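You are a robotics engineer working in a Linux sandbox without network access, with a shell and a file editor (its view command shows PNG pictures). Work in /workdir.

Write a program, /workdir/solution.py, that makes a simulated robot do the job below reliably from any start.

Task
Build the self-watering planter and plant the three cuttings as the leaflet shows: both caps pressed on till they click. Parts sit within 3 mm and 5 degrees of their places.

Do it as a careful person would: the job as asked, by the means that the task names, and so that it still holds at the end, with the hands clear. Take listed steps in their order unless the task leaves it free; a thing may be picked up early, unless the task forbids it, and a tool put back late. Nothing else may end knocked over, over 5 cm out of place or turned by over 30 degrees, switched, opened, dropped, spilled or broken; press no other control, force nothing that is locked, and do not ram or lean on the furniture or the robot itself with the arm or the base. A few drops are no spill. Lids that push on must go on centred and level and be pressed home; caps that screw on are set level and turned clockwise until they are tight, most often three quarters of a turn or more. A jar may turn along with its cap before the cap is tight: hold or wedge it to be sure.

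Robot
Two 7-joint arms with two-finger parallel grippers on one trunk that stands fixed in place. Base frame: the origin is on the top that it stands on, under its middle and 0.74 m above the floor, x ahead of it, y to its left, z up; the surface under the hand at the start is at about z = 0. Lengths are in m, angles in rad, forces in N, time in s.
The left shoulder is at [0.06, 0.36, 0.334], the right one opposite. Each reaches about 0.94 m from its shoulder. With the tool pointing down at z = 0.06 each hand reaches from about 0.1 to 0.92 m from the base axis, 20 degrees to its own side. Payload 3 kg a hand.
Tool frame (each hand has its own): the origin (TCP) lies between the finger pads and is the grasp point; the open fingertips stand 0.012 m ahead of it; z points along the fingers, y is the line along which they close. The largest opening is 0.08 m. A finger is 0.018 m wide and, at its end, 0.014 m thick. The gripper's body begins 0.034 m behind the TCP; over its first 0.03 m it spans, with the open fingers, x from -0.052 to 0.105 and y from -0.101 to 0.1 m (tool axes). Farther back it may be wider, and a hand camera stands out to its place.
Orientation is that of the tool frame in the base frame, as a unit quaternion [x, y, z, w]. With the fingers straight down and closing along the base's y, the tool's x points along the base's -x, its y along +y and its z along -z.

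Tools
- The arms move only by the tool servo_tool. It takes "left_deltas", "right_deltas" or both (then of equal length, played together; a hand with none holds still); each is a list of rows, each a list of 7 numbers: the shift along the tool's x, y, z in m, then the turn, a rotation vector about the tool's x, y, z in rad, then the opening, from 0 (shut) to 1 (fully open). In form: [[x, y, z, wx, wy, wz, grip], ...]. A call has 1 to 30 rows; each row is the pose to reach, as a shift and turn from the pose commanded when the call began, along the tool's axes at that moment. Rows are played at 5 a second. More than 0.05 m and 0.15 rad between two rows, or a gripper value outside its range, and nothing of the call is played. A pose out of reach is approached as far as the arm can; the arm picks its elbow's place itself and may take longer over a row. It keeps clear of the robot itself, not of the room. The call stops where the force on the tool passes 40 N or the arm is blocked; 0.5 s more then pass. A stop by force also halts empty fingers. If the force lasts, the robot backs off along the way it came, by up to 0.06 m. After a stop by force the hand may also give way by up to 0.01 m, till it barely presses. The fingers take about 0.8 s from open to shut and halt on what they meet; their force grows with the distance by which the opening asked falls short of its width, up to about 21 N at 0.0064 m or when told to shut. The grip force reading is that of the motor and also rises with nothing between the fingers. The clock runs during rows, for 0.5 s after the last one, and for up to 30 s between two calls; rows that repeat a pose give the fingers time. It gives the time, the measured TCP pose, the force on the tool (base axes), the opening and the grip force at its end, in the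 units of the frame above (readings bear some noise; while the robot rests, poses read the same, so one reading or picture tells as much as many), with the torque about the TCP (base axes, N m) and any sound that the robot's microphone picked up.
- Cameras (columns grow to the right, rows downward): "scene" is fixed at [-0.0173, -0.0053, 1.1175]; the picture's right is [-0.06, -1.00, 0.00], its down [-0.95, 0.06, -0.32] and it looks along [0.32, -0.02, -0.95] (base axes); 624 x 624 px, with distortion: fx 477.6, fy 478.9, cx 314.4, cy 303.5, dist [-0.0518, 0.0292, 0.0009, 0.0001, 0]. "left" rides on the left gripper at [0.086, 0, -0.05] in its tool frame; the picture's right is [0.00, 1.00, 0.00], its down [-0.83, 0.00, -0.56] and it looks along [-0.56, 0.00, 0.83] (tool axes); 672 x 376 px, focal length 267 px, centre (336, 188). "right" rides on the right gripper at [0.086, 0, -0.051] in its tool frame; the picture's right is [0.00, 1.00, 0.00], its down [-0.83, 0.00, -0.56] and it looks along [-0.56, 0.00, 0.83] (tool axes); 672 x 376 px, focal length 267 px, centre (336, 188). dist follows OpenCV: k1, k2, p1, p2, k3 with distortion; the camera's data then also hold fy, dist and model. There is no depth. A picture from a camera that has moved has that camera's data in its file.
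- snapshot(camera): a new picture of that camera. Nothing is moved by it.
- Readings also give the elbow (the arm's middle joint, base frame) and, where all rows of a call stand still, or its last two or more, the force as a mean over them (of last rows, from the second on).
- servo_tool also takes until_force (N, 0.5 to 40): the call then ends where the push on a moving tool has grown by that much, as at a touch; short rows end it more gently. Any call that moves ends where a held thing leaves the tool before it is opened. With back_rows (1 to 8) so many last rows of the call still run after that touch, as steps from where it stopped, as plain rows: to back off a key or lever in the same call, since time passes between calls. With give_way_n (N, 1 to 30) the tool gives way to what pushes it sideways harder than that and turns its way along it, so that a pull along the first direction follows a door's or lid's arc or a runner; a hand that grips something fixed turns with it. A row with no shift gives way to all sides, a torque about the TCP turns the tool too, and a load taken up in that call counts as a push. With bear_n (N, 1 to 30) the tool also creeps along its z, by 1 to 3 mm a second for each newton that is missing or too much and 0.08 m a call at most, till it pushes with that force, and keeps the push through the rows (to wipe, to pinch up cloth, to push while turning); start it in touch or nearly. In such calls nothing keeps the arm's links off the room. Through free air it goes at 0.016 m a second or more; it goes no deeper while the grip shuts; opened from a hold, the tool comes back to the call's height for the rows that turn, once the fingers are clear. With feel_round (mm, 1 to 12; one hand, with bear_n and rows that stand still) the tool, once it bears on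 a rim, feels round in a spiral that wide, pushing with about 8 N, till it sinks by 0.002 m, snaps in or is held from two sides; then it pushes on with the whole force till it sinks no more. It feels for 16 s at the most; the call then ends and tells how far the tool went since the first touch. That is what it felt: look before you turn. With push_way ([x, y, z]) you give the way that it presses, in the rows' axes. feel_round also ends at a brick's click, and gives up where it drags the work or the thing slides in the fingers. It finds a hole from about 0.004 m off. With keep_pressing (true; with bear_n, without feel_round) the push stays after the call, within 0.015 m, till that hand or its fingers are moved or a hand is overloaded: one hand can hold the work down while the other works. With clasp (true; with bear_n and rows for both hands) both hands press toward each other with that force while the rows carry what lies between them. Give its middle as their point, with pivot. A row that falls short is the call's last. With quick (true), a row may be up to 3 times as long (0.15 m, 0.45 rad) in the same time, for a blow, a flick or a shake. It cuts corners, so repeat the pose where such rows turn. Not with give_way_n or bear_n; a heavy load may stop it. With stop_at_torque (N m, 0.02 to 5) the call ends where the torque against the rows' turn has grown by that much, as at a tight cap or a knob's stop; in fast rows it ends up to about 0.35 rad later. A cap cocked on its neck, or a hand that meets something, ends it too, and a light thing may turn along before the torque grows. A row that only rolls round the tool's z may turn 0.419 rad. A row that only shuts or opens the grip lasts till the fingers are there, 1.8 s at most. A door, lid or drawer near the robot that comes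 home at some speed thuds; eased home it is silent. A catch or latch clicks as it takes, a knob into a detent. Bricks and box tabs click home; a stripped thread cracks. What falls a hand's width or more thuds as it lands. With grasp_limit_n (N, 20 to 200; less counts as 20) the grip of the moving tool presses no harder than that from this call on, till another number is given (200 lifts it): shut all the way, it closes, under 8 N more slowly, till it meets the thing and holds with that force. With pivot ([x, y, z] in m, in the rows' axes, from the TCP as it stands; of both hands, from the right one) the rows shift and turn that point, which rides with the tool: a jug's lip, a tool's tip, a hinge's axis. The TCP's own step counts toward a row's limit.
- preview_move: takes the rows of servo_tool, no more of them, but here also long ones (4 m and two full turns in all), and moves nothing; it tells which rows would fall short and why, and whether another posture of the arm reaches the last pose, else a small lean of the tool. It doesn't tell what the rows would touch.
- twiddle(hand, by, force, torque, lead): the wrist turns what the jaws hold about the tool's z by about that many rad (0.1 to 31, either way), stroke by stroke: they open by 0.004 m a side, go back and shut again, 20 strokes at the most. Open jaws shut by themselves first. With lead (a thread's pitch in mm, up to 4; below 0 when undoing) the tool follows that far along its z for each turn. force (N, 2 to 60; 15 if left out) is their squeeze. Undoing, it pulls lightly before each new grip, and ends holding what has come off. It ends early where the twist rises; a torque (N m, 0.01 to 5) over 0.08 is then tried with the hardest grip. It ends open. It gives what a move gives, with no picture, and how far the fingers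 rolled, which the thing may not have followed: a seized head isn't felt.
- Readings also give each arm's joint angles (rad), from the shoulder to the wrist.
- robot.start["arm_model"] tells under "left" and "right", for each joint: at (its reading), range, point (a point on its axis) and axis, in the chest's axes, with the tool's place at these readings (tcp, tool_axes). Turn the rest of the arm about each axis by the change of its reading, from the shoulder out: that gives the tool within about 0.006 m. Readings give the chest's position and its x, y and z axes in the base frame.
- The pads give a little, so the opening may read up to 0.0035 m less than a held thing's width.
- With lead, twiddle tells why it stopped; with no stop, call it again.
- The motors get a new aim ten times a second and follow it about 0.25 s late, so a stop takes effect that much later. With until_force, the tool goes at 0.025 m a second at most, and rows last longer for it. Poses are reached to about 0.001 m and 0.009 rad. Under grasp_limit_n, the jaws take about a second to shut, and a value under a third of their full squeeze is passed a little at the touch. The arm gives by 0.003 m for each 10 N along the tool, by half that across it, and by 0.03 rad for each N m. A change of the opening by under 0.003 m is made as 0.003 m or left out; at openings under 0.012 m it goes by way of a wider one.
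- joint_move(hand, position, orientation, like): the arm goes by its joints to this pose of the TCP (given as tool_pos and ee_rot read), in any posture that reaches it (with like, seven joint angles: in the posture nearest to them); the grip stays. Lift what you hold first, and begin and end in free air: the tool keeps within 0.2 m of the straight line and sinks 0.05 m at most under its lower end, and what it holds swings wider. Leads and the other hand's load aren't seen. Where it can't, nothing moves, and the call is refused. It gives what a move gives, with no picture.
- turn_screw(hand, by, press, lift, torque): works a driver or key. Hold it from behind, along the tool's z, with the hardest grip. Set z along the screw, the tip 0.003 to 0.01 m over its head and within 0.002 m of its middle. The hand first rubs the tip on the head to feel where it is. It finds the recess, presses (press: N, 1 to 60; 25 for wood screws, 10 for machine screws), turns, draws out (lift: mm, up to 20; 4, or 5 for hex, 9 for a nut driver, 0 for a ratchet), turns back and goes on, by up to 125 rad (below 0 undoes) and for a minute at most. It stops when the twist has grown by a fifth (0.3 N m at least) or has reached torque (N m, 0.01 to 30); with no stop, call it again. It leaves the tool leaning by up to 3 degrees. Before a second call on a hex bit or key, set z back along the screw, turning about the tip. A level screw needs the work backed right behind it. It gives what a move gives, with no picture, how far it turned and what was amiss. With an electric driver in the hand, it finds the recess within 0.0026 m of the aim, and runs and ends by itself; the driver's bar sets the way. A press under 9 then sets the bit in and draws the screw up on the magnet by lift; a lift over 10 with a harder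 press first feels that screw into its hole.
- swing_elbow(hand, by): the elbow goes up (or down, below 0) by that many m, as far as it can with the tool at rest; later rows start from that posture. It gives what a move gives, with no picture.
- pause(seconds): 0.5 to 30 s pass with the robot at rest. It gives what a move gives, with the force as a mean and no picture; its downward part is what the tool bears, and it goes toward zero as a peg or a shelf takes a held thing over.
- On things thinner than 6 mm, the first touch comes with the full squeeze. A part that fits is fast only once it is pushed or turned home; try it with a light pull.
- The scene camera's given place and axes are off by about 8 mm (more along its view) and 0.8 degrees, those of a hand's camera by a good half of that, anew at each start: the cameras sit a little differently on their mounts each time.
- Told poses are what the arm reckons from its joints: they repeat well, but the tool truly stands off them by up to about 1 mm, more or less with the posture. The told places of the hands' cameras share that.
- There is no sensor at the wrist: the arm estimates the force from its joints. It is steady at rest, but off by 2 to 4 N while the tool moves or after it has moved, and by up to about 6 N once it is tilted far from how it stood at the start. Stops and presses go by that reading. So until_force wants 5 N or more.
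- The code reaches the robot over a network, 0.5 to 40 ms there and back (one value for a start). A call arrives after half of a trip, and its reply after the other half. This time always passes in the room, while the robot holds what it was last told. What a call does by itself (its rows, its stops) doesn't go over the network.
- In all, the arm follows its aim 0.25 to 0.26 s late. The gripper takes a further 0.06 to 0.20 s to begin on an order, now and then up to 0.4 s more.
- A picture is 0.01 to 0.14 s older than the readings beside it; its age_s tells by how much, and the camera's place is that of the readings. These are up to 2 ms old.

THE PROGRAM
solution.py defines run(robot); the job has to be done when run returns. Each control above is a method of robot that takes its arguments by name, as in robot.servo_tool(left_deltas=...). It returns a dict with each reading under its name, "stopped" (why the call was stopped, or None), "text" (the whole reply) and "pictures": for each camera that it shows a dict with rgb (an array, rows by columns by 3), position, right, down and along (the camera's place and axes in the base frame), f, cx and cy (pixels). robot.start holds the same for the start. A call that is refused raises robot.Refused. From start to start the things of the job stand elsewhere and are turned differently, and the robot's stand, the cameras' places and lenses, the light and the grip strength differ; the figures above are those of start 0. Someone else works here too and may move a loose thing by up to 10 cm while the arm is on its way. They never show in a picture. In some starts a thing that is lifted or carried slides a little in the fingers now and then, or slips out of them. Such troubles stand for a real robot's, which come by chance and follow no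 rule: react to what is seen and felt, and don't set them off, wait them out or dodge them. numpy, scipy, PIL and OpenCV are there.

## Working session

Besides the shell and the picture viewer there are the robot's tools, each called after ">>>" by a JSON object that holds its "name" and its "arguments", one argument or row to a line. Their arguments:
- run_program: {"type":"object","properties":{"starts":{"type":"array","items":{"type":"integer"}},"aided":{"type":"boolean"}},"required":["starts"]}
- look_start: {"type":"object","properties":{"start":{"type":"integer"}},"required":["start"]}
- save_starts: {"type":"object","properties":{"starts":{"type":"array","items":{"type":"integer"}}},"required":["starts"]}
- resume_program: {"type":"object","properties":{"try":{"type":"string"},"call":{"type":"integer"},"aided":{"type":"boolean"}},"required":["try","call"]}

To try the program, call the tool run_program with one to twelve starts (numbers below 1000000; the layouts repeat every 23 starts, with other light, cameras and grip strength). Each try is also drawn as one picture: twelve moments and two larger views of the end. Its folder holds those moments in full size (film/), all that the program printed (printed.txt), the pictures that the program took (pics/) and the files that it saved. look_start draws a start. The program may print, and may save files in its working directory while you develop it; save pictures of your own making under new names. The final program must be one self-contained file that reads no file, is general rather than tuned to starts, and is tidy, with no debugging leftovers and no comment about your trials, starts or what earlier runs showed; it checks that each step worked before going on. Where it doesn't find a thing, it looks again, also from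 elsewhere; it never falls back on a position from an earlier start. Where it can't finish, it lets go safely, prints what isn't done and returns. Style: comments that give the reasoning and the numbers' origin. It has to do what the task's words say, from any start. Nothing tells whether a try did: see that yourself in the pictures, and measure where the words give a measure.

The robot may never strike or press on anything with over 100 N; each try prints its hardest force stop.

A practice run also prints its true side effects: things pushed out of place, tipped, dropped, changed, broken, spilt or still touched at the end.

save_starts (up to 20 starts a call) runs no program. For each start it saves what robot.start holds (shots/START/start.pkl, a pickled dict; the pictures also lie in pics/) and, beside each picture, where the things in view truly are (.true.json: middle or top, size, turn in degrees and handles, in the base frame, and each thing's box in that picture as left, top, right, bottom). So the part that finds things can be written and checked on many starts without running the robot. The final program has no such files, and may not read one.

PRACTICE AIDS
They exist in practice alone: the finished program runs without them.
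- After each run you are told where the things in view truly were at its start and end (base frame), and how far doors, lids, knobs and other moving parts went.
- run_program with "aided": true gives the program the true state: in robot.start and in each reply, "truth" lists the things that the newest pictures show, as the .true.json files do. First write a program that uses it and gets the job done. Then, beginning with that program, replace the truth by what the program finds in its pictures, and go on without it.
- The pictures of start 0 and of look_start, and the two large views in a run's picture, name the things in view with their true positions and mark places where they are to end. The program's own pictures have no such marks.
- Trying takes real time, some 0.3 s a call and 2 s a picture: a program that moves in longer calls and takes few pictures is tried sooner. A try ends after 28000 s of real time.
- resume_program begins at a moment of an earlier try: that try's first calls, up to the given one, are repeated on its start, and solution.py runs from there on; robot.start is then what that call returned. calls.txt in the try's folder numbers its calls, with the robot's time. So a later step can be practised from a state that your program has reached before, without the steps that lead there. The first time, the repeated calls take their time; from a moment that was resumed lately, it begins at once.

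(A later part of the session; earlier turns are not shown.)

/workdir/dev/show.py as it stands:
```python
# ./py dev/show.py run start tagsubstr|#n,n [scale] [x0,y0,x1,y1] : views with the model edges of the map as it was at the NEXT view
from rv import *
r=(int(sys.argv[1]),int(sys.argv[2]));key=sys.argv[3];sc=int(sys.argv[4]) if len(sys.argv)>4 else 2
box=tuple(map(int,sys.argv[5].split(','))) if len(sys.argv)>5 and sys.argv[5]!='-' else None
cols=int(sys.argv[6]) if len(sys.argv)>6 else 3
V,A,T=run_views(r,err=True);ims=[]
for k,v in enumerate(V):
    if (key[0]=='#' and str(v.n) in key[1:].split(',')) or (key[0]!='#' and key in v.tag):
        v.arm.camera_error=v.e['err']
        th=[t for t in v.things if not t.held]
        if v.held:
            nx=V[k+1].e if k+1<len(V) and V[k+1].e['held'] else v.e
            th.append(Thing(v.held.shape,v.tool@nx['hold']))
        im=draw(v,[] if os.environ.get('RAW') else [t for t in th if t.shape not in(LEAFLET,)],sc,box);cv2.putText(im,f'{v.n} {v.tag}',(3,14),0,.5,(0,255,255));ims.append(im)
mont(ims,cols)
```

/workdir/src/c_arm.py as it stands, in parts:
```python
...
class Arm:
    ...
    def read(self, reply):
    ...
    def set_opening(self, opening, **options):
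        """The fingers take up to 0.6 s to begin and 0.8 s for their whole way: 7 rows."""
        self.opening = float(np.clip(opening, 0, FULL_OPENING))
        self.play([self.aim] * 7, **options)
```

>>> {"name": "run_program", "arguments": {
  "starts": [56,60,61,41,44,45,48,53],
  "aided": true
}}

```text
start 56: the program ran to its end; ended at 1282 s after 827 calls; force stops 0; side effects: none; picture: runs/026_start56/film.png
truly, at the start (base frame, m): planter deck middle [0.296, 0.505, 0.018], turned 171.0 degrees; wick middle [0.138, -0.114, 0.018], turned -28.0 degrees; inner pot middle [0.181, 0.271, 0.02], turned -84.0 degrees; pothos cutting middle [0.453, 0.108, 0.06], turned 175.0 degrees; wick middle [0.305, -0.299, 0.018], turned 81.0 degrees; inner pot middle [0.411, 0.363, 0.02], turned 9.0 degrees; pothos cutting middle [0.163, 0.098, 0.06], turned -27.0 degrees; wick middle [0.486, -0.04, 0.018], turned 157.0 degrees; inner pot middle [0.436, 0.253, 0.02], turned 113.0 degrees; pothos cutting middle [0.539, -0.292, 0.06], turned -4.0 degrees; gauge tube middle [0.428, 0.05, 0.048], turned 154.0 degrees; gauge float middle [0.197, -0.181, 0.058], turned -92.0 degrees; cane arch middle [0.38, -0.08, 0.092], turned -92.0 degrees; cane arch middle [0.376, -0.205, 0.092], turned -92.0 degrees; gauge cap middle [0.372, 0.64, 0.015], turned -134.0 degrees; leaflet middle [0.651, 0.123, 0.133], turned -93.0 degrees
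truly, at the end (base frame, m): planter deck middle [0.295, 0.2, 0.071], turned -90.0 degrees; inner pot middle [0.287, 0.226, 0.06], turned 121.0 degrees; pothos cutting middle [0.285, 0.226, 0.104], turned -90.0 degrees; inner pot middle [0.288, 0.316, 0.06], turned 41.0 degrees; pothos cutting middle [0.287, 0.314, 0.104], turned -90.0 degrees; wick middle [0.287, 0.315, 0.026], turned -154.0 degrees; inner pot middle [0.286, 0.136, 0.06], turned 65.0 degrees; pothos cutting middle [0.285, 0.135, 0.104], turned -91.0 degrees; gauge tube middle [0.266, 0.06, 0.056], turned -17.0 degrees; gauge float middle [0.266, 0.061, 0.065], turned -101.0 degrees; cane arch middle [0.346, 0.305, 0.153], turned 90.0 degrees; cane arch middle [0.342, 0.165, 0.153], turned -90.0 degrees; filler cap middle [0.322, 0.06, 0.077], turned 18.0 degrees; gauge cap middle [0.266, 0.06, 0.114], turned -90.0 degrees
Trouble: something is not where it was.
The planter is built and planted.

start 60: the program ran to its end; ended at 1293 s after 789 calls; force stops 0; side effects: none; picture: runs/026_start60/film.png
truly, at the start (base frame, m): planter deck middle [0.323, 0.431, 0.018], turned -10.0 degrees; wick middle [0.022, -0.166, 0.018], turned -90.0 degrees; inner pot middle [0.455, 0.263, 0.02], turned 178.0 degrees; pothos cutting middle [0.074, -0.152, 0.06], turned -73.0 degrees; wick middle [0.603, -0.277, 0.018], turned 158.0 degrees; inner pot middle [0.416, 0.124, 0.02], turned -166.0 degrees; pothos cutting middle [0.524, -0.218, 0.06], turned -110.0 degrees; wick middle [0.106, -0.03, 0.018], turned 138.0 degrees; inner pot middle [0.466, 0.031, 0.02], turned -51.0 degrees; pothos cutting middle [0.416, -0.064, 0.06], turned -179.0 degrees; gauge tube middle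 [0.425, -0.385, 0.048], turned 70.0 degrees; gauge float middle [0.241, -0.277, 0.058], turned -90.0 degrees; cane arch middle [0.421, -0.169, 0.092], turned -90.0 degrees; cane arch middle [0.421, -0.294, 0.092], turned -90.0 degrees; leaflet middle [0.647, 0.073, 0.133], turned -90.0 degrees; parts board middle [0.336, -0.232, 0.015], turned -90.0 degrees
truly, at the end (base frame, m): planter deck middle [0.294, 0.1, 0.071], turned -90.0 degrees; inner pot middle [0.287, 0.035, 0.06], turned 69.0 degrees; pothos cutting middle [0.286, 0.033, 0.104], turned -90.0 degrees; inner pot middle [0.285, 0.214, 0.06], turned -142.0 degrees; pothos cutting middle [0.283, 0.212, 0.104], turned -89.0 degrees; inner pot middle [0.285, 0.124, 0.06], turned 9.0 degrees; pothos cutting middle [0.284, 0.121, 0.104], turned -90.0 degrees; gauge tube middle [0.267, -0.041, 0.056], turned -15.0 degrees; gauge float middle [0.267, -0.041, 0.065], turned -78.0 degrees; cane arch middle [0.34, 0.205, 0.152], turned -90.0 degrees; cane arch middle [0.34, 0.064, 0.152], turned -90.0 degrees; filler cap middle [0.322, -0.04, 0.077], turned 113.0 degrees; gauge cap middle [0.267, -0.041, 0.114], turned -50.0 degrees
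The planter is built and planted.

start 61: the program ran to its end; ended at 1288 s after 810 calls; force stops 0; side effects: none; picture: runs/026_start61/film.png
truly, at the start (base frame, m): planter deck middle [0.483, 0.095, 0.018], turned -172.0 degrees; wick middle [0.198, -0.238, 0.018], turned 33.0 degrees; inner pot middle [0.453, -0.043, 0.02], turned 106.0 degrees; pothos cutting middle [0.23, -0.74, 0.06], turned -142.0 degrees; wick middle [0.441, -0.369, 0.018], turned 106.0 degrees; inner pot middle [0.242, 0.039, 0.02], turned 30.0 degrees; pothos cutting middle [0.122, -0.644, 0.06], turned 59.0 degrees; wick middle [0.172, -0.424, 0.018], turned 84.0 degrees; inner pot middle [0.472, -0.299, 0.02], turned 166.0 degrees; pothos cutting middle [0.501, -0.728, 0.06], turned 10.0 degrees; gauge tube middle [0.129, -0.508, 0.048], turned 40.0 degrees; gauge float middle [0.256, -0.586, 0.058], turned -86.0 degrees; cane arch middle [0.429, -0.467, 0.092], turned -86.0 degrees; cane arch middle [0.437, -0.591, 0.092], turned -86.0 degrees; filler cap middle [0.244, 0.326, 0.01], turned 179.0 degrees; parts board middle [0.348, -0.535, 0.015], turned -86.0 degrees
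truly, at the end (base frame, m): planter deck middle [0.296, -0.201, 0.071], turned -90.0 degrees; inner pot middle [0.288, -0.177, 0.06], turned -146.0 degrees; pothos cutting middle [0.287, -0.269, 0.104], turned -90.0 degrees; inner pot middle [0.287, -0.086, 0.06], turned 68.0 degrees; pothos cutting middle [0.286, -0.088, 0.104], turned -90.0 degrees; inner pot middle [0.288, -0.267, 0.06], turned -51.0 degrees; pothos cutting middle [0.288, -0.18, 0.104], turned -89.0 degrees; gauge tube middle [0.268, -0.341, 0.056], turned 127.0 degrees; gauge float middle [0.267, -0.341, 0.065], turned -20.0 degrees; cane arch middle [0.341, -0.096, 0.152], turned 90.0 degrees; cane arch middle [0.342, -0.236, 0.152], turned -90.0 degrees; filler cap middle [0.324, -0.341, 0.077], turned -123.0 degrees; gauge cap middle [0.268, -0.341, 0.114], turned -76.0 degrees
The planter is built and planted.

start 41: the program ran to its end; ended at 1253 s after 799 calls; force stops 0; side effects: none; picture: runs/026_start41/film.png
truly, at the start (base frame, m): planter deck middle [0.493, 0.285, 0.018], turned 177.0 degrees; wick middle [0.534, -0.333, 0.018], turned 56.0 degrees; inner pot middle [0.404, 0.132, 0.02], turned 87.0 degrees; pothos cutting middle [0.114, -0.144, 0.06], turned -138.0 degrees; inner pot middle [0.455, 0.029, 0.02], turned 50.0 degrees; pothos cutting middle [0.321, -0.346, 0.065], turned -5.0 degrees; wick middle [0.19, -0.259, 0.018], turned 75.0 degrees; inner pot middle [0.443, -0.088, 0.02], turned 55.0 degrees; pothos cutting middle [0.534, -0.405, 0.06], turned 139.0 degrees; gauge tube middle [0.33, -0.52, 0.048], turned -32.0 degrees; gauge float middle [0.235, -0.39, 0.058], turned -90.0 degrees; cane arch middle [0.415, -0.283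, 0.092], turned -90.0 degrees; cane arch middle [0.415, -0.408, 0.092], turned -90.0 degrees; filler cap middle [0.16, 0.434, 0.01], turned 169.0 degrees; gauge cap middle [0.337, 0.401, 0.015], turned -161.0 degrees; leaflet middle [0.653, -0.071, 0.133], turned -87.0 degrees
truly, at the end (base frame, m): planter deck middle [0.296, 0.0, 0.071], turned -90.0 degrees; inner pot middle [0.287, 0.114, 0.06], turned 76.0 degrees; pothos cutting middle [0.287, 0.112, 0.104], turned -89.0 degrees; wick middle [0.287, -0.065, 0.026], turned 113.0 degrees; inner pot middle [0.289, 0.024, 0.06], turned 109.0 degrees; pothos cutting middle [0.289, 0.021, 0.104], turned -90.0 degrees; inner pot middle [0.288, -0.066, 0.06], turned -36.0 degrees; pothos cutting middle [0.288, -0.069, 0.104], turned -90.0 degrees; gauge tube middle [0.268, -0.14, 0.056], turned -1.0 degrees; gauge float middle [0.268, -0.14, 0.065], turned -31.0 degrees; cane arch middle [0.341, 0.105, 0.152], turned -90.0 degrees; cane arch middle [0.345, -0.035, 0.153], turned -90.0 degrees; filler cap middle [0.324, -0.14, 0.077], turned -33.0 degrees; gauge cap middle [0.268, -0.14, 0.114], turned 76.0 degrees
The planter is built and planted.

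start 44: the program ran to its end; ended at 1220 s after 780 calls; force stops 0; side effects: none; picture: runs/026_start44/film.png
truly, at the start (base frame, m): planter deck middle [0.398, 0.198, 0.018], turned 2.0 degrees; wick middle [0.507, -0.342, 0.018], turned 92.0 degrees; inner pot middle [0.486, 0.045, 0.02], turned 18.0 degrees; pothos cutting middle [0.126, -0.068, 0.06], turned 63.0 degrees; wick middle [0.122, -0.162, 0.018], turned 164.0 degrees; inner pot middle [0.436, -0.063, 0.02], turned -171.0 degrees; pothos cutting middle [0.393, -0.234, 0.06], turned -88.0 degrees; inner pot middle [0.467, -0.235, 0.02], turned -91.0 degrees; pothos cutting middle [0.213, -0.552, 0.06], turned 99.0 degrees; gauge tube middle [0.092, -0.21, 0.048], turned -108.0 degrees; gauge float middle [0.249, -0.487, 0.058], turned -87.0 degrees; cane arch middle [0.423, -0.37, 0.092], turned -87.0 degrees; cane arch middle [0.43, -0.495, 0.092], turned -87.0 degrees; filler cap middle [0.113, 0.196, 0.01], turned 134.0 degrees; gauge cap middle [0.28, 0.391, 0.015], turned 112.0 degrees; parts board middle [0.342, -0.437, 0.015], turned -87.0 degrees
truly, at the end (base frame, m): planter deck middle [0.295, -0.101, 0.071], turned -90.0 degrees; inner pot middle [0.286, -0.076, 0.06], turned -53.0 degrees; pothos cutting middle [0.286, 0.01, 0.104], turned -90.0 degrees; inner pot middle [0.287, 0.013, 0.06], turned 38.0 degrees; pothos cutting middle [0.285, -0.168, 0.104], turned -90.0 degrees; inner pot middle [0.287, -0.166, 0.06], turned 19.0 degrees; pothos cutting middle [0.284, -0.079, 0.104], turned -89.0 degrees; gauge tube middle [0.268, -0.241, 0.056], turned -118.0 degrees; gauge float middle [0.268, -0.242, 0.065], turned -9.0 degrees; cane arch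 middle [0.337, 0.004, 0.153], turned 90.0 degrees; cane arch middle [0.34, -0.136, 0.153], turned 90.0 degrees; filler cap middle [0.323, -0.241, 0.077], turned 165.0 degrees; gauge cap middle [0.268, -0.241, 0.114], turned 37.0 degrees
The planter is built and planted.

start 45: the program ran to its end; ended at 1328 s after 841 calls; force stops 0; side effects: none; picture: runs/026_start45/film.png
truly, at the start (base frame, m): planter deck middle [0.368, 0.509, 0.018], turned -1.0 degrees; wick middle [0.412, 0.086, 0.018], turned -64.0 degrees; inner pot middle [0.46, 0.357, 0.02], turned 175.0 degrees; pothos cutting middle [0.594, -0.086, 0.06], turned -25.0 degrees; wick middle [0.331, -0.011, 0.006], turned 10.0 degrees; inner pot middle [0.447, 0.269, 0.02], turned -39.0 degrees; pothos cutting middle [0.198, -0.271, 0.06], turned -78.0 degrees; wick middle [0.33, -0.07, 0.023], turned 140.0 degrees; inner pot middle [0.464, 0.173, 0.02], turned 59.0 degrees; pothos cutting middle [0.147, -0.007, 0.06], turned 125.0 degrees; gauge tube middle [0.069, -0.111, 0.048], turned -108.0 degrees; gauge float middle [0.237, -0.21, 0.058], turned -90.0 degrees; cane arch middle [0.417, -0.103, 0.092], turned -90.0 degrees; cane arch middle [0.417, -0.228, 0.092], turned -90.0 degrees; filler cap middle [0.376, 0.682, 0.01], turned 25.0 degrees; gauge cap middle [0.318, 0.724, 0.015], turned 105.0 degrees
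truly, at the end (base frame, m): planter deck middle [0.296, 0.201, 0.071], turned -90.0 degrees; wick middle [0.287, 0.315, 0.026], turned 26.0 degrees; inner pot middle [0.288, 0.136, 0.06], turned -94.0 degrees; pothos cutting middle [0.286, 0.225, 0.104], turned -90.0 degrees; inner pot middle [0.288, 0.315, 0.06], turned -1.0 degrees; pothos cutting middle [0.286, 0.135, 0.104], turned -89.0 degrees; inner pot middle [0.288, 0.226, 0.06], turned 24.0 degrees; pothos cutting middle [0.287, 0.313, 0.104], turned -91.0 degrees; gauge tube middle [0.268, 0.061, 0.056], turned -88.0 degrees; cane arch middle [0.342, 0.306, 0.152], turned 90.0 degrees; cane arch middle [0.342, 0.166, 0.152], turned -90.0 degrees; filler cap middle [0.324, 0.061, 0.078], turned -122.0 degrees; gauge cap middle [0.268, 0.061, 0.114], turned -87.0 degrees
The planter is built and planted.

start 48: the program ran to its end; ended at 1173 s after 751 calls; force stops 0; side effects: none; picture: runs/026_start48/film.png
truly, at the start (base frame, m): planter deck middle [0.4, 0.496, 0.018], turned 0.0 degrees; wick middle [0.132, -0.057, 0.018], turned -101.0 degrees; inner pot middle [0.414, 0.262, 0.02], turned 30.0 degrees; pothos cutting middle [0.128, 0.163, 0.06], turned -4.0 degrees; wick middle [0.539, -0.087, 0.018], turned 0.0 degrees; inner pot middle [0.422, 0.38, 0.02], turned -178.0 degrees; pothos cutting middle [0.321, -0.146, 0.065], turned -5.0 degrees; wick middle [0.07, -0.228, 0.018], turned 77.0 degrees; inner pot middle [0.489, 0.081, 0.02], turned -166.0 degrees; pothos cutting middle [0.534, -0.259, 0.06], turned 145.0 degrees; gauge tube middle [0.098, 0.042, 0.048], turned 172.0 degrees; gauge float middle [0.235, -0.19, 0.058], turned -90.0 degrees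; cane arch middle [0.415, -0.082, 0.092], turned -90.0 degrees; cane arch middle [0.415, -0.207, 0.092], turned -90.0 degrees; filler cap middle [0.339, 0.637, 0.01], turned -70.0 degrees; gauge cap middle [0.19, 0.631, 0.015], turned 144.0 degrees
truly, at the end (base frame, m): planter deck middle [0.296, 0.2, 0.071], turned -90.0 degrees; wick middle [0.287, 0.315, 0.026], turned 15.0 degrees; inner pot middle [0.288, 0.315, 0.06], turned -7.0 degrees; pothos cutting middle [0.288, 0.226, 0.104], turned -89.0 degrees; inner pot middle [0.288, 0.226, 0.06], turned 50.0 degrees; pothos cutting middle [0.288, 0.314, 0.104], turned -90.0 degrees; inner pot middle [0.288, 0.136, 0.06], turned -76.0 degrees; pothos cutting middle [0.288, 0.136, 0.104], turned -90.0 degrees; gauge tube middle [0.268, 0.06, 0.056], turned -116.0 degrees; cane arch middle [0.342, 0.305, 0.152], turned 90.0 degrees; cane arch middle [0.342, 0.165, 0.152], turned -90.0 degrees; filler cap middle [0.324, 0.06, 0.077], turned -114.0 degrees; gauge cap middle [0.268, 0.06, 0.114], turned -119.0 degrees
The planter is built and planted.

start 53: the program ran to its end; ended at 1371 s after 848 calls; force stops 0; side effects: none; picture: runs/026_start53/film.png
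truly, at the start (base frame, m): planter deck middle [0.379, 0.4, 0.018], turned 4.0 degrees; wick middle [0.167, 0.147, 0.018], turned -63.0 degrees; inner pot middle [0.488, 0.137, 0.02], turned 20.0 degrees; pothos cutting middle [0.318, -0.153, 0.065], turned -22.0 degrees; wick middle [0.145, -0.268, 0.018], turned 121.0 degrees; inner pot middle [0.488, 0.011, 0.02], turned -14.0 degrees; pothos cutting middle [0.096, -0.147, 0.06], turned -2.0 degrees; wick middle [0.103, -0.094, 0.018], turned 95.0 degrees; inner pot middle [0.408, -0.015, 0.02], turned 176.0 degrees; pothos cutting middle [0.248, -0.376, 0.06], turned 114.0 degrees; gauge tube middle [0.504, -0.219, 0.048], turned 123.0 degrees; gauge float middle [0.227, -0.279, 0.058], turned -92.0 degrees; cane arch middle [0.411, -0.178, 0.092], turned -92.0 degrees; cane arch middle [0.407, -0.303, 0.092], turned -92.0 degrees; filler cap middle [0.147, 0.1, 0.01], turned -101.0 degrees; gauge cap middle [0.421, 0.562, 0.015], turned -108.0 degrees
truly, at the end (base frame, m): planter deck middle [0.294, 0.101, 0.071], turned -90.0 degrees; inner pot middle [0.287, 0.216, 0.06], turned -111.0 degrees; pothos cutting middle [0.286, 0.214, 0.104], turned -91.0 degrees; inner pot middle [0.286, 0.036, 0.06], turned 77.0 degrees; pothos cutting middle [0.284, 0.034, 0.104], turned -90.0 degrees; inner pot middle [0.286, 0.125, 0.06], turned 93.0 degrees; pothos cutting middle [0.284, 0.124, 0.104], turned -90.0 degrees; gauge tube middle [0.266, -0.039, 0.056], turned 117.0 degrees; gauge float middle [0.266, -0.038, 0.065], turned 88.0 degrees; cane arch middle [0.34, 0.206, 0.152], turned -90.0 degrees; cane arch middle [0.344, 0.066, 0.153], turned -90.0 degrees; filler cap middle [0.322, -0.039, 0.077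], turned -63.0 degrees; gauge cap middle [0.266, -0.039, 0.114], turned -10.0 degrees
The planter is built and planted.
```

```bash
cd /workdir && for r in runs/026_start* runs/024_start{25,30,32,34} runs/022_start{8,12,13,16,19,20} runs/021_start*; do echo "== $r"; awk '/PLAN cane arch/{p=1} /PLAN cutting/{p=0} p' $r/log.txt | grep "PLAN\|TRUE\|felt\|fed" | sed 's/^\[[0-9]*s //' | cut -c1-110 | tr '\n' ';' | sed 's/PLAN cane arch/\n/g; s/#[0-9]*\] *//g; s/  */ /g'; echo; done | grep -v '^$' | cut -c1-260 | head -110
```

```text
== runs/026_start41
 right [ 415.9 -283.4 91.1] g 0 p1y90 p1y90 0.05 True;fed True [ 0.7 0.5 -0.8] [ 1.5 -0.3 -0.8];TRUE ([0.342, 0.105, 0.152], [0.065, 0.24], 0, -90.0);
 right [ 415.8 -408.7 91.8] g 0 p6y90 p6y90 0.05 True;fed True [ 0.6 -0.9 19.7] [ 0.7 0.8 -0.3];felt [ 1.1 -0.1 -0.6] [ 0.4 2.3 -0.7];TRUE ([0.344, -0.035, 0.153], [0.065, 0.24], 2, -90.0);
== runs/026_start44
 right [ 422.3 -370.7 92.8] g 0 p7y-87 p7y90 0.06 True;fed True [ 0.4 0.5 -0.2] [ 0.5 -2.4 2.7];TRUE ([0.337, 0.004, 0.153], [0.065, 0.24], 3, 90.0);
 right [ 429.3 -495.5 92. ] g 0 p6y-87 p6y90 0.06 True;fed True [ 0.8 0.5 -0.7] [-0.8 -1.8 2.3];TRUE ([0.34, -0.136, 0.153], [0.065, 0.24], 1, 90.0);
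== runs/026_start45
 left [ 417. -102.5 92.2] g 0 p41y90 p41y-90 0.44 True;fed True [-0.1 -0.6 20.7] [ 1.7 -0.5 0.6];felt [ 1. -0.5 -0.4] [-0.9 1.3 1.2];TRUE ([0.34, 0.306, 0.153], [0.065, 0.24], 1, 90.0);
 right [ 416.6 -227.6 90.9] g 0 p0y90 p0y90 0.04 True;fed False [ 0.1 1.2 -1.6] [-0.7 -1.4 5.5];fed True [-0.1 0.5 -1.5] [-0.3 -1.9 0.9];TRUE ([0.342, 0.166, 0.152], [0.065, 0.24], 0, -90.0);
== runs/026_start48
 left [415.8 -81.4 92.2] g 0 p40y90 p40y-90 0.41 True;fed True [ 1.1 0.2 -0.2] [ 1.1 -3.2 3.2];TRUE ([0.342, 0.305, 0.152], [0.065, 0.24], 0, 90.0);
 right [ 415.8 -207. 91.1] g 0 p11y89 p11y90 0.06 True;fed True [-0.3 0.3 -1.3] [ 0.4 -1.8 1.2];TRUE ([0.34, 0.165, 0.153], [0.065, 0.24], 1, -90.0);
== runs/026_start53
 right [ 410.7 -177.8 92.4] g 0 p3y87 p3y90 0.04 True;fed True [ 0.1 0.7 -0.2] [ 1.4 -2.2 1.2];TRUE ([0.34, 0.206, 0.152], [0.065, 0.24], 0, -90.0);
 right [ 406. -304. 92.] g 0 p7y88 p7y90 0.04 True;fed True [-0.4 0.5 -0.4] [ 1. -2.2 1. ];TRUE ([0.344, 0.066, 0.153], [0.065, 0.24], 3, -90.0);
== runs/026_start56
 left [380.4 -79.3 92.7] g 0 p41y88 p41y-90 0.41 True;fed True [-0. 0.1 0.4] [-1.3 2. 0.7];TRUE ([0.346, 0.305, 0.153], [0.065, 0.24], 3, 90.0);
 right [ 375.6 -205.3 92.6] g 0 p7y88 p7y90 0.04 True;fed True [-0.6 0.6 -1. ] [ 1.4 -2.7 -1.4];TRUE ([0.343, 0.165, 0.153], [0.065, 0.24], 1, -90.0);
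== runs/026_start60
 right [ 420. -169.4 92.6] g 0 p12y90 p12y90 0.06 True;fed True [ 0.2 0.2 -0.3] [-1.8 0.9 3.3];TRUE ([0.338, 0.205, 0.153], [0.065, 0.24], 1, -90.0);
 right [ 420.4 -294.5 91.9] g 0 p2y90 p2y90 0.04 True;fed True [ 0.6 2.1 -0.6] [-0.4 0.8 2.1];TRUE ([0.342, 0.064, 0.153], [0.065, 0.24], 1, -90.0);
== runs/026_start61
 right [ 429.1 -466.7 91.5] g 0 p3y-86 p3y90 0.05 True;fed True [-0.1 0.6 -0.4] [-0.7 -0.5 2.2];TRUE ([0.34, -0.096, 0.153], [0.065, 0.24], 1, 90.0);
 right [ 437.9 -591.3 92. ] g 0 p19y94 p19y90 0.10 True;fed True [ 0.6 -0.4 -0.3] [-1.2 -0.7 2.9];TRUE ([0.342, -0.236, 0.152], [0.065, 0.24], 0, -90.0);
== runs/024_start25
 left [415.7 -83.4 91.1] g 0 p40y90 p40y-90 0.39 True;fed True [ 0.1 -0.1 23.1] [ 0.5 -0.3 1.9];felt [ 0.1 -1.6 1.8] [0.5 2.9 7.2];TRUE ([0.34, 0.304, 0.153], [0.065, 0.24], 1, 90.0);
 right [ 415.4 -207.5 87.5] g 0 p2y90 p2y90 0.03 True;fed True [ 0.5 0.1 15.2] [ 1.5 0.5 -0.9];felt [-1.7 3.2 -5.4] [ 1.1 -0.2 0.4];TRUE ([0.339, 0.164, 0.153], [0.065, 0.24], 1, -90.0);
== runs/024_start30
 right [ 412.7 -177.9 91.5] g 0 p0y88 p0y90 0.04 True;fed True [ 0.1 0.4 -1.4] [2.1 1.3 0.8];TRUE ([0.34, 0.206, 0.153], [0.065, 0.24], 1, -90.0);
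 right [ 408. -302.7 91.1] g 0 p10y88 p10y90 0.03 True;fed True [ 0.1 0.8 -1.9] [2.2 1.5 0.6];TRUE ([0.339, 0.066, 0.152], [0.065, 0.24], 0, -90.0);
== runs/024_start32
 right [ 365.4 -383.1 92.6] g 0 p45y90 p45y90 0.53 True;fed True [-0.3 0.6 19.8] [ 1.3 -2. 1.9];felt [ 2.5 -0.6 -0.8] [ 1.1 -2.4 0.2];TRUE ([0.292, 0.004, 0.153], [0.065, 0.24], 1, -90.0);
 right [ 365.3 -507.6 91.6] g 0 p11y-90 p11y90 0.07 True;fed True [ 0.6 0.2 -1.1] [ 0. -1.1 1.4];TRUE ([0.294, -0.136, 0.153], [0.065, 0.24], 2, 90.0);
== runs/024_start34
 right [ 414.4 -182.8 91.8] g 0 p6y90 p6y90 0.04 True;fed True [ 0.8 1.2 -1.3] [-0.3 -0.6 0.2];TRUE ([0.34, 0.205, 0.152], [0.065, 0.24], 0, -90.0);
 right [ 414.3 -307.6 91.9] g 0 p2y90 p2y90 0.07 True;fed True [ 0.7 0.5 -1.1] [ 0.2 1.1 -0.4];TRUE ([0.338, 0.064, 0.153], [0.065, 0.24], 1, -90.0);
== runs/022_start8
 right [ 414.8 -282.3 92. ] g 0 p12y90 p12y90 0.06 True;fed True [-0.1 1.3 -1. ] [-0.5 0. 0.9];TRUE ([0.339, 0.104, 0.153], [0.065, 0.24], 2, -90.0);
 right [ 414.6 -407.5 92.4] g 0 p3y90 p3y90 0.05 True;fed True [ 0.8 0.4 -0.1] [0.8 0.1 0.2];TRUE ([0.341, -0.036, 0.153], [0.065, 0.24], 0, -90.0);
== runs/022_start12
 right [ 415.5 -283.3 90.4] g 0 p1y90 p1y90 0.05 True;fed True [ 0.7 -0.7 18.2] [-0.9 -1.2 1.3];felt [ 1.3 1.3 -1.9] [-0.2 -1.9 0.4];TRUE ([0.343, 0.104, 0.153], [0.065, 0.24], 1, -90.0);
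 right [ 415.7 -407.8 90.8] g 0 p0y90 p0y90 0.03 True;fed True [-0.1 0.9 -1.3] [ 0.6 -1.3 0.5];TRUE ([0.343, -0.036, 0.153], [0.065, 0.24], 1, -90.0);
== runs/022_start13
 right [ 415.2 -182.8 92. ] g 0 p7y90 p7y90 0.04 True;fed True [ 0. 0.5 -0.3] [2.3 1.1 1.3];TRUE ([0.341, 0.205, 0.152], [0.065, 0.24], 0, -90.0);
 right [ 415. -308.2 91.8] g 0 p2y90 p2y90 0.03 True;fed True [ 0.6 -0.5 -0.2] [1.8 2. 0.3];TRUE ([0.343, 0.065, 0.153], [0.065, 0.24], 1, -90.0);
== runs/022_start16
 right [ 406.7 -168.5 92.3] g 0 p1y90 p1y90 0.03 True;fed True [-0.2 0.3 -0.1] [0.2 0.6 1.5];TRUE ([0.342, 0.206, 0.152], [0.065, 0.24], 0, -90.0);
 right [ 405.7 -293.6 92.7] g 0 p4y89 p4y90 0.06 True;fed True [-0.5 1.6 20.6] [0.2 1. 1.2];felt [ 2.4 0.1 -0.2] [ 0. -0.6 0.3];TRUE ([0.343, 0.066, 0.153], [0.065, 0.24], 1, -90.0);
== runs/022_start19
 right [ 420.8 -275.9 91.3] g 0 p3y90 p3y90 0.04 True;fed True [ 0.1 -0.3 18.9] [-0.2 -1.6 2.5];felt [ 1.1 3.7 -2.6] [-1. -5.6 10.5];TRUE ([0.341, 0.104, 0.152], [0.065, 0.24], 0, -90.0);
 right [ 419.7 -400.9 91.7] g 0 p6y89 p6y90 0.04 True;fed True [ 0.6 0.8 -0.9] [-1.5 0.2 0.6];TRUE ([0.339, -0.036, 0.153], [0.065, 0.24], 1, -90.0);
== runs/022_start20
 left [414.6 -82.6 92. ] g 0 p39y90 p39y-90 0.40 True;fed True [ 0.5 -0.4 -0.4] [1.7 0.3 0.8];TRUE ([0.34, 0.305, 0.153], [0.065, 0.24], 1, 90.0);
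 right [ 414.6 -207.9 91.8] g 0 p8y90 p8y90 0.05 True;fed True [ 0.1 0.6 -0.8] [-0.4 -2.7 0.8];TRUE ([0.343, 0.166, 0.153], [0.065, 0.24], 1, -90.0);
== runs/021_start0
 right [ 416.1 -183.4 92.4] g 0 p9y90 p9y90 0.07 True;fed True [ 0. 0.6 19.5] [ 0.5 -1.1 -1.2];felt [ 0. 1.4 -1.7] [ 0.3 -5. 7.7];TRUE ([0.342, 0.204, 0.153], [0.065, 0.24], 1, -90.0);
 right [ 416. -308. 91.] g 0 p4y90 p4y90 0.03 True;fed True [ 0.5 -0. -1.1] [ 0.3 -3.3 1.6];TRUE ([0.341, 0.065, 0.152], [0.065, 0.24], 0, -90.0);
== runs/021_start15
 right [ 430.3 -466.7 92.2] g 0 p6y94 p6y90 0.07 True;fed True [ 0.9 0.1 19.9] [-1.7 -0.5 -0.4];felt [-0.6 0.2 -2.6] [0.4 1.8 5.6];TRUE ([0.341, -0.096, 0.153], [0.065, 0.24], 0, -90.0);
 right [ 438.3 -591.2 92.5] g 0 p16y94 p16y90 0.10 True;fed True [-0. -0.1 -0.2] [-1.1 -1. 0.2];TRUE ([0.339, -0.235, 0.153], [0.065, 0.24], 2, -90.0);
== runs/021_start17
 right [ 414.9 -382.5 91.9] g 0 p10y-90 p10y90 0.07 True;fed True [ 0.2 -0.6 0. ] [-2.1 -3.2 -0.6];TRUE ([0.342, 0.005, 0.153], [0.065, 0.24], 1, 90.0);
 right [ 414.6 -507.5 91.5] g 0 p4y90 p4y90 0.05 True;fed True [ 0.3 -0. -0.5] [-2.6 -2.7 1.4];TRUE ([0.344, -0.135, 0.153], [0.065, 0.24], 2, -90.0);
== runs/021_start3
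 right [ 414.5 -382.3 92. ] g 0 p0y90 p0y90 0.08 True;fed True [ 0.4 -0.5 -0.5] [0.4 0.2 1.6];TRUE ([0.338, 0.004, 0.153], [0.065, 0.24], 1, -90.0);
 right [ 414.6 -507.8 91.2] g 0 p2y-90 p2y90 0.05 True;fed True [ 0.6 0.6 -1. ] [ 0.3 -0.7 0.4];TRUE ([0.339, -0.136, 0.153], [0.065, 0.24], 1, 90.0);
== runs/021_start4
 right [ 413.7 -182.9 91.8] g 0 p1y90 p1y90 0.03 True;fed True [ 0.5 0.7 -1.3] [-0.4 0.2 1.9];TRUE ([0.341, 0.206, 0.152], [0.065, 0.24], 0, -90.0);
 right [ 413.7 -307.7 91.7] g 0 p8y90 p8y90 0.04 True;fed True [ 0.3 0.7 -1.6] [-0.6 -0.3 1.4];TRUE ([0.338, 0.066, 0.153], [0.065, 0.24], 2, -90.0);
== runs/021_start5
 right [ 415.2 -181.7 92.2] g 0 p3y90 p3y90 0.03 True;fed True [ 0.3 0.2 -1.1] [-1.2 -0.9 1.2];TRUE ([0.341, 0.205, 0.153], [0.065, 0.24], 1, -90.0);
 right [ 414.7 -307.3 90.3] g 0 p6y89 p6y90 0.04 True;fed True [ 0.5 -0.1 -1.8] [-0.5 -0.1 0.1];TRUE ([0.342, 0.065, 0.153], [0.065, 0.24], 0, -90.0);
== runs/021_start6
 right [ 415.4 -182.5 91.8] g 0 p2y90 p2y90 0.04 True;fed True [ 0.7 0.9 -0.6] [-0.5 -1.4 2.9];TRUE ([0.341, 0.205, 0.153], [0.065, 0.24], 0, -90.0);
 right [ 415.3 -307.8 91.1] g 0 p8y90 p8y90 0.05 True;fed True [ 0.3 1.4 19.3] [-1. 0.7 1.4];felt [ 0.6 0.8 -1.4] [-1.3 -1.1 1.5];TRUE ([0.341, 0.065, 0.153], [0.065, 0.24], 0, -90.0);
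== runs/021_start9
 right [ 365.1 -382.7 92.1] g 0 p41y90 p41y90 0.56 True;fed True [ 0.3 0.6 -0.6] [-0.9 2.8 3.5];TRUE ([0.289, 0.004, 0.153], [0.065, 0.24], 1, -90.0);
 right [ 364.6 -508. 92. ] g 0 p12y-90 p12y90 0.06 True;fed True [ 1.1 0.4 -0.6] [-0.4 2.4 -0.2];TRUE ([0.289, -0.136, 0.153], [0.065, 0.24], 1, 90.0);
```

```bash
cd /workdir && export OMP_NUM_THREADS=1 && cat > /tmp/t9.py <<'EOF'
import pickle,sys,glob,numpy as np
for f in sys.argv[1:]:
    d=pickle.load(open(f+'/dev.pkl','rb'));seq={}
    for v in d['views']:
        for t in v['truth'] or []:
            if t['name']=='cane arch' and .14<t['centre'][2]<.2 and abs(t['centre'][0]-.341)<.06 and (v['tag'].startswith(('left','check')) or 'cutting' in v['tag'] or 'arch' in v['tag']):
                seq.setdefault(round(t['centre'][1]/.035),[]).append(f"{v['tag'][0]}{t['centre'][0]*1e3%100:.0f}/{t['tilt']}")
    for k,s in seq.items(): print(f[5:],k,' '.join(s[:16]),'..',s[-1])
print(t)
EOF
./py /tmp/t9.py runs/026_start* runs/024_start{25,30,34}; grep -n "arch" runs/026_start56/log.txt | sed -n '/PLAN/,$p' | head -5;  awk '/PLAN cane arch/{p=1} /PLAN cutting/{p=0} p' runs/026_start56/log.txt | head -20 | cut -c1-200
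```

```text
026_start41 3 h42/0 h43/0 l42/0 p42/0 p42/0 p42/0 l42/0 h42/0 h42/0 l41/0 p41/0 p41/0 p41/0 l41/0 h41/0 h41/0 .. c41/0
026_start41 -1 h42/0 h42/0 l44/2 p44/2 p44/2 p44/2 l44/2 h44/2 h44/2 l45/2 p45/2 p45/2 p45/2 l45/2 h45/2 h45/2 .. c45/2
026_start44 0 h41/0 h40/1 l37/3 i37/3 i37/3 i37/3 i37/3 i37/3 p37/3 p37/3 p37/3 l37/3 h37/3 h37/3 l37/3 p37/3 .. c37/3
026_start44 -4 h40/1 h41/0 l40/1 p40/1 p40/1 p40/1 l40/1 h40/1 h40/1 l40/1 p40/1 p40/1 p40/1 l40/1 h40/1 h40/1 .. c40/1
026_start45 9 h42/0 h41/1 l40/1 p40/1 p40/1 p40/1 l40/1 h40/1 h40/1 h43/1 h43/1 l43/1 p43/1 p43/1 p43/1 l43/1 .. c42/0
026_start45 5 h41/0 h42/1 h40/0 h41/1 l42/0 p42/0 p42/0 p42/0 l42/0 h42/0 h42/0 l42/0 p42/0 p42/0 p42/0 l42/0 .. c42/0
026_start48 9 h43/0 h43/1 l42/0 p42/0 p42/0 p42/0 l42/0 h42/0 h42/0 l42/0 p42/0 p42/0 p42/0 l42/0 h42/0 h42/0 .. c42/0
026_start48 5 h42/0 h42/1 l40/1 p40/1 p40/1 p40/1 l40/1 h40/1 h40/1 l41/0 p41/0 p41/0 p41/0 l41/0 h41/0 h41/0 .. c42/0
026_start53 6 h40/0 h40/0 l40/0 p40/0 p40/0 p40/0 l40/0 h40/0 h40/0 l40/0 p40/0 p40/0 p40/0 l40/0 h40/0 h40/0 .. c40/0
026_start53 2 h40/0 h40/0 l44/3 p44/3 p44/3 p44/3 l44/3 h44/3 h44/3 l44/3 p44/3 p44/3 p44/3 l44/3 h44/3 h44/3 .. c44/3
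026_start56 9 h41/0 h41/1 l46/3 p46/3 p46/3 p46/3 l46/3 h46/3 h46/3 l46/3 p46/3 p46/3 p46/3 l46/3 h46/3 h46/3 .. c46/3
026_start56 5 h39/0 h40/1 l43/1 p43/1 p43/1 p43/1 l43/1 h43/1 h43/1 l42/1 p42/1 p42/1 p42/1 l42/1 h42/1 h42/1 .. c42/1
026_start60 6 h41/1 h40/1 l38/1 p38/1 p38/1 p38/1 l38/1 h38/1 h38/1 l40/0 p40/0 p40/0 p40/0 l40/0 h40/0 h40/0 .. c40/0
026_start60 2 h41/1 h40/1 l42/1 p42/1 p42/1 p42/1 l42/1 h42/1 h42/1 l40/0 p40/0 p40/0 p40/0 l40/0 h40/0 h40/0 .. c40/0
026_start61 -3 h42/0 h41/0 l40/1 p40/1 p40/1 p40/1 l40/1 h40/1 h40/1 l43/1 p43/1 p43/1 p43/1 l43/1 h43/1 h43/1 .. c41/0
026_start61 -7 h42/0 h43/0 l42/0 p42/0 p42/0 p42/0 l42/0 h42/0 h42/0 l42/0 p42/0 p42/0 p42/0 l42/0 h42/0 h42/0 .. c42/0
024_start25 9 h44/1 h43/2 l40/1 p40/1 p40/1 p40/1 l40/1 h40/1 h40/1 l43/1 p43/1 p43/1 p43/1 l43/1 h43/1 h43/1 .. c41/0
024_start25 5 h41/0 h43/0 l39/1 p39/1 p39/1 p39/1 l39/1 h39/1 h39/1 l39/1 p39/1 p39/1 p39/1 l39/1 h39/1 h39/1 .. c42/1
024_start30 6 h37/0 h40/0 l40/1 p40/1 p40/1 p40/1 l40/1 h40/1 h40/1 l40/1 p40/1 p40/1 p40/1 l40/1 h40/1 h40/1 .. c38/0
024_start30 2 h40/1 h39/0 l39/0 p39/0 p39/0 p39/0 l39/0 h39/0 h39/0 l39/0 p39/0 p39/0 p39/0 l39/0 h39/0 h39/0 .. c39/0
024_start34 6 h41/0 h39/1 l40/0 p40/0 p40/0 p40/0 l40/0 h40/0 h40/0 l40/0 p40/0 p40/0 p40/0 l40/0 h40/0 h40/0 .. c40/0
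024_start34 2 h40/0 h40/0 l38/1 p38/1 p38/1 p38/1 l38/1 h38/1 h38/1 l38/1 p38/1 p38/1 p38/1 l38/1 h38/1 h38/1 .. c38/1
{'name': 'gauge cap', 'centre': [0.266, -0.04, 0.114], 'size': [0.03, 0.03, 0.038], 'yaw': -6.0, 'tilt': 0, 'foot_top_z': [0.095, 0.133]}
410:[996s #641] PLAN cane arch left [380.4 -79.3  92.7] g 0 p41y88 p41y-90 0.41 True
412:[1009s #648]   measure cane arch 0.84 211 0.960169 [ 0.4 -0.1 -0. ] err [0.8 0.5 0.7] tilt 0.0/0 yaw 88.2/-92.0
413:[1009s #648]   measure cane arch 0.85 211 0.95995694 [ 0. -0. -0.] err [0.8 0.5 0.7] tilt 0.0/0 yaw 88.2/-92.0
414:[1010s #650]   measure cane arch 0.92 255 0.87855 [ 0.1  0.3 -0.1] err [0.9 0.8 0.6] tilt 0.0/0 yaw 88.2/-92.0
415:[1010s #650]   measure cane arch 0.89 465 0.91838473 [-0.1 -0.1 -0. ] err [0.8 0.7 0.7] tilt 0.0/0 yaw 88.2/-92.0
[996s #641] PLAN cane arch left [380.4 -79.3  92.7] g 0 p41y88 p41y-90 0.41 True
[1008s #646]   arrived 1 [-0.1  0.4  0. ] 0.37
[1009s #648]   measure cane arch 0.84 211 0.960169 [ 0.4 -0.1 -0. ] err [0.8 0.5 0.7] tilt 0.0/0 yaw 88.2/-92.0
[1009s #648]   measure cane arch 0.85 211 0.95995694 [ 0. -0. -0.] err [0.8 0.5 0.7] tilt 0.0/0 yaw 88.2/-92.0
[1010s #650]   measure cane arch 0.92 255 0.87855 [ 0.1  0.3 -0.1] err [0.9 0.8 0.6] tilt 0.0/0 yaw 88.2/-92.0
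[1010s #650]   measure cane arch 0.89 465 0.91838473 [-0.1 -0.1 -0. ] err [0.8 0.7 0.7] tilt 0.0/0 yaw 88.2/-92.0
[1014s #653]   measure cane arch 0.90 712 0.8371005 [ 0.1 -0.   0. ] err [0.9 0.7 0.7] tilt 0.0/0 yaw 88.4/-92.0
[1017s #654]   width 7.30
[1018s #656]   hold 0.50 0.99 145 [0.1 0.1 0.1] [ 0.1  0.6 -0.1] err [0.6 0.7 1. ] tilt 0.5/0 yaw 88.4/-92.0
[1027s #660]   arrived 2 [ 0.2 -0.4  0.7] 0.07
[1030s #663]   hold 0.50 0.94 145 [ 0.1 -0.2  0.1] [-0.4  0.6  0.2] err [-0.9  1.1  0.2] tilt 1.4/0 yaw -90.1/90.0
[1030s #663]   measure deck 1.00 65 0.94154525 [-0.7 -0.3  0.2] err [0.1 0.5 0.2] tilt 0.0/0 yaw -90.0/-90.0
[1031s #665]   hold 0.50 0.93 147 [-0. -0. -0.] [-0.   0.1  0. ] err [-0.9  0.5  0.1] tilt 0.2/1 yaw -90.1/90.0
[1031s #665]   measure deck 1.00 67 0.8437038 [-0.  -0.2  0.2] err [0.  0.3 0.2] tilt 0.0/0 yaw -90.1/-90.0
[1037s #668]   fed True [-0.   0.1  0.4] [-1.3  2.   0.7]
[1043s #672]   sits cane arch 0.90 194 0.68750024 [-0.1  0.3  0.1] 2.70 err [-0.8  0.3 -0.5] tilt 2.7/3 yaw -90.3/90.0
[1043s #672]   TRUE ([0.346, 0.305, 0.153], [0.065, 0.24], 3, 90.0)
[1045s #673] PLAN cane arch right [ 375.6 -205.3   92.6] g 0 p7y88 p7y90 0.04 True
[1056s #678]   arrived 1 [ 0.2 -0.2 -0.1] 0.22
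[1057s #680]   measure cane arch 0.85 236 0.778375 [ 1.4  0.3 -0.1] err [1.  0.  0.5] tilt 0.0/0 yaw 88.0/-92.0
```

```bash
cd /workdir && sed -n 662,674p runs/026_start56/calls.txt; RAW=1 ./py dev/show.py 26 56 '#664,671' 1 - 2 2>&1 | tail -3; cat src/e_view.py | sed -n 1,140p
```

```text
662 1029.5 s servo_tool
663 1029.5 s snapshot
664 1031.2 s servo_tool
665 1031.2 s snapshot
666 1032.4 s servo_tool
667 1034.1 s servo_tool
668 1037.3 s servo_tool
669 1039.4 s servo_tool
670 1041.5 s servo_tool
671 1043.0 s servo_tool
672 1043.1 s snapshot
673 1044.7 s servo_tool
674 1047.4 s joint_move
  File "/workdir/dev/mont.py", line 3, in mont
    h=max(i.shape[0] for i in ims);w=max(i.shape[1] for i in ims)
ValueError: max() iterable argument is empty


# ----------------------------------------------------------------------------- pictures

# A colour's tones are the logarithms of its brightness, of red over green and of blue over green.
# Light and shade change only the first. DARK is added to each level to calm the grain in shadows.
TONES, DARK = np.array([[1 / 3, 1, 0], [1 / 3, -1, -1], [1 / 3, 0, 1]], np.float32), 12
TABLE_RGB = np.array([62, 78, 73])      # each camera's gains are set so that the table reads this
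# The things' tones as measured in such pictures, and then how far each of the three spreads.
COLOURS = {
    "table": (4.4, -0.2, -0.06, 0.35, 0.03, 0.025), "room": (4.8, -0.03, 0.02, 0.6, 0.04, 0.06),
    "grey": (4.3, -0.03, -0.01, 0.3, 0.025, 0.025), "white": (5.35, -0.02, -0.01, 0.15, 0.025, 0.025),
    "print": (5.0, -0.01, -0.03, 0.4, 0.035, 0.035), "wood": (4.7, 0.15, -0.29, 0.3, 0.025, 0.035),
    "cane": (4.4, 0.18, -0.48, 0.25, 0.04, 0.055), "cream": (4.65, 0.035, -0.155, 0.35, 0.035, 0.025),
    "clear": (4.9, -0.1, -0.01, 0.18, 0.025, 0.02), "blue": (4.3, -0.41, 0.39, 0.55, 0.13, 0.09),
    "clay": (3.9, 0.59, -0.23, 0.5, 0.12, 0.07), "red": (4.1, 0.95, -0.2, 0.35, 0.13, 0.1),
    "green": (3.8, -0.66, -0.43, 0.35, 0.1, 0.08), "leaf": (3.9, -0.35, -0.48, 0.3, 0.09, 0.12),
    "brown": (3.7, 0.09, -0.12, 0.25, 0.06, 0.06)}


def edge_strength(slopes, brighter):
    """How clear edges are, from rows of the colours' slopes across them (see circle_mark)."""
    return np.where(brighter[:, None] == 0, np.linalg.norm(slopes, axis=2),
                    (-brighter[:, None] * slopes.sum(2) / np.sqrt(3)).clip(0))


class View:
    """A picture of a hand's camera, with where it was taken and what of the robot is in it."""

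    def __init__(self, arm, picture, balls, held=None):
        self.arm, self.balls = arm, balls
        self.rgb = picture["rgb"]
        self.told = camera_pose(picture)
        self.focal = picture["f"]
        self.centre = np.array([picture["cx"], picture["cy"]]) - 0.5    # pixels count from 0
        self.tool = self.told @ inverse(arm.mount)      # has one more digit than the tool's reading
        self.width = arm.width
        self.held = held and Thing(held.shape, self.tool @ arm.hold)

    @property
    def pose(self):
        return self.told @ self.arm.camera_error

    def local(self, points):
        pose = self.pose
        return (points - pose[:3, 3]) @ pose[:3, :3]

    def pixels(self, points):
        local = self.local(points)
        return self.focal * local[..., :2] / np.maximum(local[..., 2:], 0.001) + self.centre

    def points(self, pixels, depths):
        """The points that lie behind these pixels, this far along the camera's axis."""
        flat = np.c_[(pixels - self.centre) / self.focal, np.ones(len(pixels))]
        return placed(self.pose, flat * np.reshape(depths, (-1, 1)))

    def sample(self, image, pixels):
        pixels = pixels.astype(np.float32)
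        return cv2.remap(image, pixels[..., 0], pixels[..., 1], cv2.INTER_LINEAR,
                         borderMode=cv2.BORDER_REPLICATE)

    def to_robot(self, points):
        """At which share of the way to each point the line of sight meets the fingers or links."""
        eye = self.pose[:3, 3]
        lows, highs = (corners[:4, None] for corners in hand_boxes(self.width))
        start = placed(inverse(self.tool), eye)
        rays = placed(inverse(self.tool), points) - start + 1e-9
        meets = np.stack([(lows - 0.001 - start) / rays, (highs + 0.001 - start) / rays])
        enter, leave = meets.min(0).max(2), meets.max(0).min(2)
        shares = np.where(enter < leave, enter / 1.1, np.inf).min(0)        # with their shadows
        middles = self.balls[:, :3] - eye
        nearest = unit(points - eye) @ middles.T
        inside = nearest ** 2 - (np.sum(middles * middles, 1) - self.balls[:, 3] ** 2)
        k, ball = np.nonzero((inside > 0) & (nearest > 0))
        reach = nearest[k, ball] - np.sqrt(inside[k, ball])
        np.minimum.at(shares, k, reach / np.linalg.norm(points[k] - eye, axis=1))
        return shares

    def to_things(self, points, things):
        """At which share of the way to each point the line of sight first meets one of the things,
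        and that thing's colour there."""
        shares, colours = np.full(len(points), np.inf), np.full(len(points), None)
        eye = self.pose[:3, 3]
        ways = unit(points - eye)
        for thing in things:
            back = inverse(thing.pose)
            for piece in thing.shape.pieces:
                toward = placed(thing.pose, piece.middle) - eye
                near = np.flatnonzero(toward @ toward - (ways @ toward) ** 2 < piece.extent ** 2)
                if len(near):
                    enter, leave = piece.span(placed(back, eye), placed(back, points[near]))
                    met = (enter < leave) & (enter < shares[near]) & (leave > 0)
                    shares[near[met]] = enter[met]
                    colours[near[met]] = piece.colour or thing.shape.colour
        return shares, colours

    def behind_things(self, points, things, reach=0.995):
        return self.to_things(points, things)[0] < reach

    @cached_property
    def tones(self):
        return np.log(cv2.GaussianBlur(self.rgb * self.arm.gains, (0, 0), 0.7) + DARK) @ TONES

    def likeness(self, colour):
        """How well each pixel fits the colour, from 0 to 1; 0.5 at three spreads off."""
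        means, spreads = np.array(COLOURS[colour]).reshape(2, 3)
        off = cv2.transform(self.tones, np.c_[np.diag(1 / spreads), -means / spreads])
        return 1 / (1 + np.square(cv2.transform(off * off, np.full((1, 3), 1 / 9))))

    def backdrop(self, things, table):
        """What the picture would show if there were only these things on the table: the depth at
        each pixel, how well the pixel fits a colour that would be there or just beside it, and
        whether two colours meet there."""
        height, width = self.rgb.shape[:2]
        rows, columns = np.mgrid[1.5:height:4, 1.5:width:4]
        eye = self.pose[:3, 3]
        ends = self.points(np.c_[columns.ravel(), rows.ravel()], 1.0)
        floor = eye[2] / np.maximum(eye[2] - ends[:, 2], 0.01)
        spots = (eye + floor[:, None] * (ends - eye))[:, :2]
        depths, colours = self.to_things(ends, things + [self.held] * bool(self.held))
        colours[depths == np.inf] = "room"
        colours[(depths == np.inf) & ((spots > table[0]) & (spots < table[1])).all(1)] = "table"
        robot = self.to_robot(ends)
        colours[robot < np.minimum(depths, floor)] = "room"

        def enlarged(values, widen=1):
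            image = cv2.dilate(values.reshape(rows.shape).astype(np.float32), np.ones((widen, widen)))
            return cv2.resize(image, (width, height), interpolation=cv2.INTER_NEAREST)

        areas = {colour: enlarged(colours == colour, 3) for colour in set(colours)}
        fits = np.max([self.likeness(colour) * area for colour, area in areas.items()], 0)
        return enlarged(np.minimum.reduce([depths, floor, robot])), fits, sum(areas.values()) > 1

    @cached_property
    def bare(self):
        """1 where the picture shows nothing but the table for 2 px around."""
        return cv2.erode((self.likeness("table") > 0.5).astype(np.uint8), np.ones((5, 5)))

    def misses(self, thing):
        """Whether the picture shows the bare table where much of the thing should be."""
```

```bash
cd /workdir && cat > dev/r_rock.py <<'EOF'


class A(Arm):
    def __init__(s, robot, side, opening):
        s.robot, s.side, s.snapped, s.opening = robot, side, False, opening
        s.read(robot.pause(seconds=0.5)); s.aim = s.pose
def rod(robot, side, n=7):
    out = []
    for k in range(n):
        rgb = robot.snapshot(camera=side)['pictures'][side]['rgb'].astype(float)
        band = rgb[ROW:ROW + 8, 286:386].mean(0); w = ((band[:, 0] - band[:, 2]) / (band[:, 0] + band[:, 2] + 20) - 0.12).clip(0)
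        out.append((w @ np.arange(100)) / max(w.sum(), 1e-6) - 50); time.sleep(0.09)
    return np.array(out)
ROW = 200
def run(robot):
    L = A(robot, 'left', 0.0)
    zero = rod(robot, 'left', 1)[0]; print('zero', zero, L.force)
    for k in range(3):
        for op in (0.0122, 0.017):
            L.set_opening(op); print(op, round(L.width * 1e3, 1), rod(robot, 'left') - zero, L.force)
        L.set_opening(0); print('shut', rod(robot, 'left', 1) - zero, L.force)
EOF
./build dev/r_rock.py
```

```text
2469 solution.py
```

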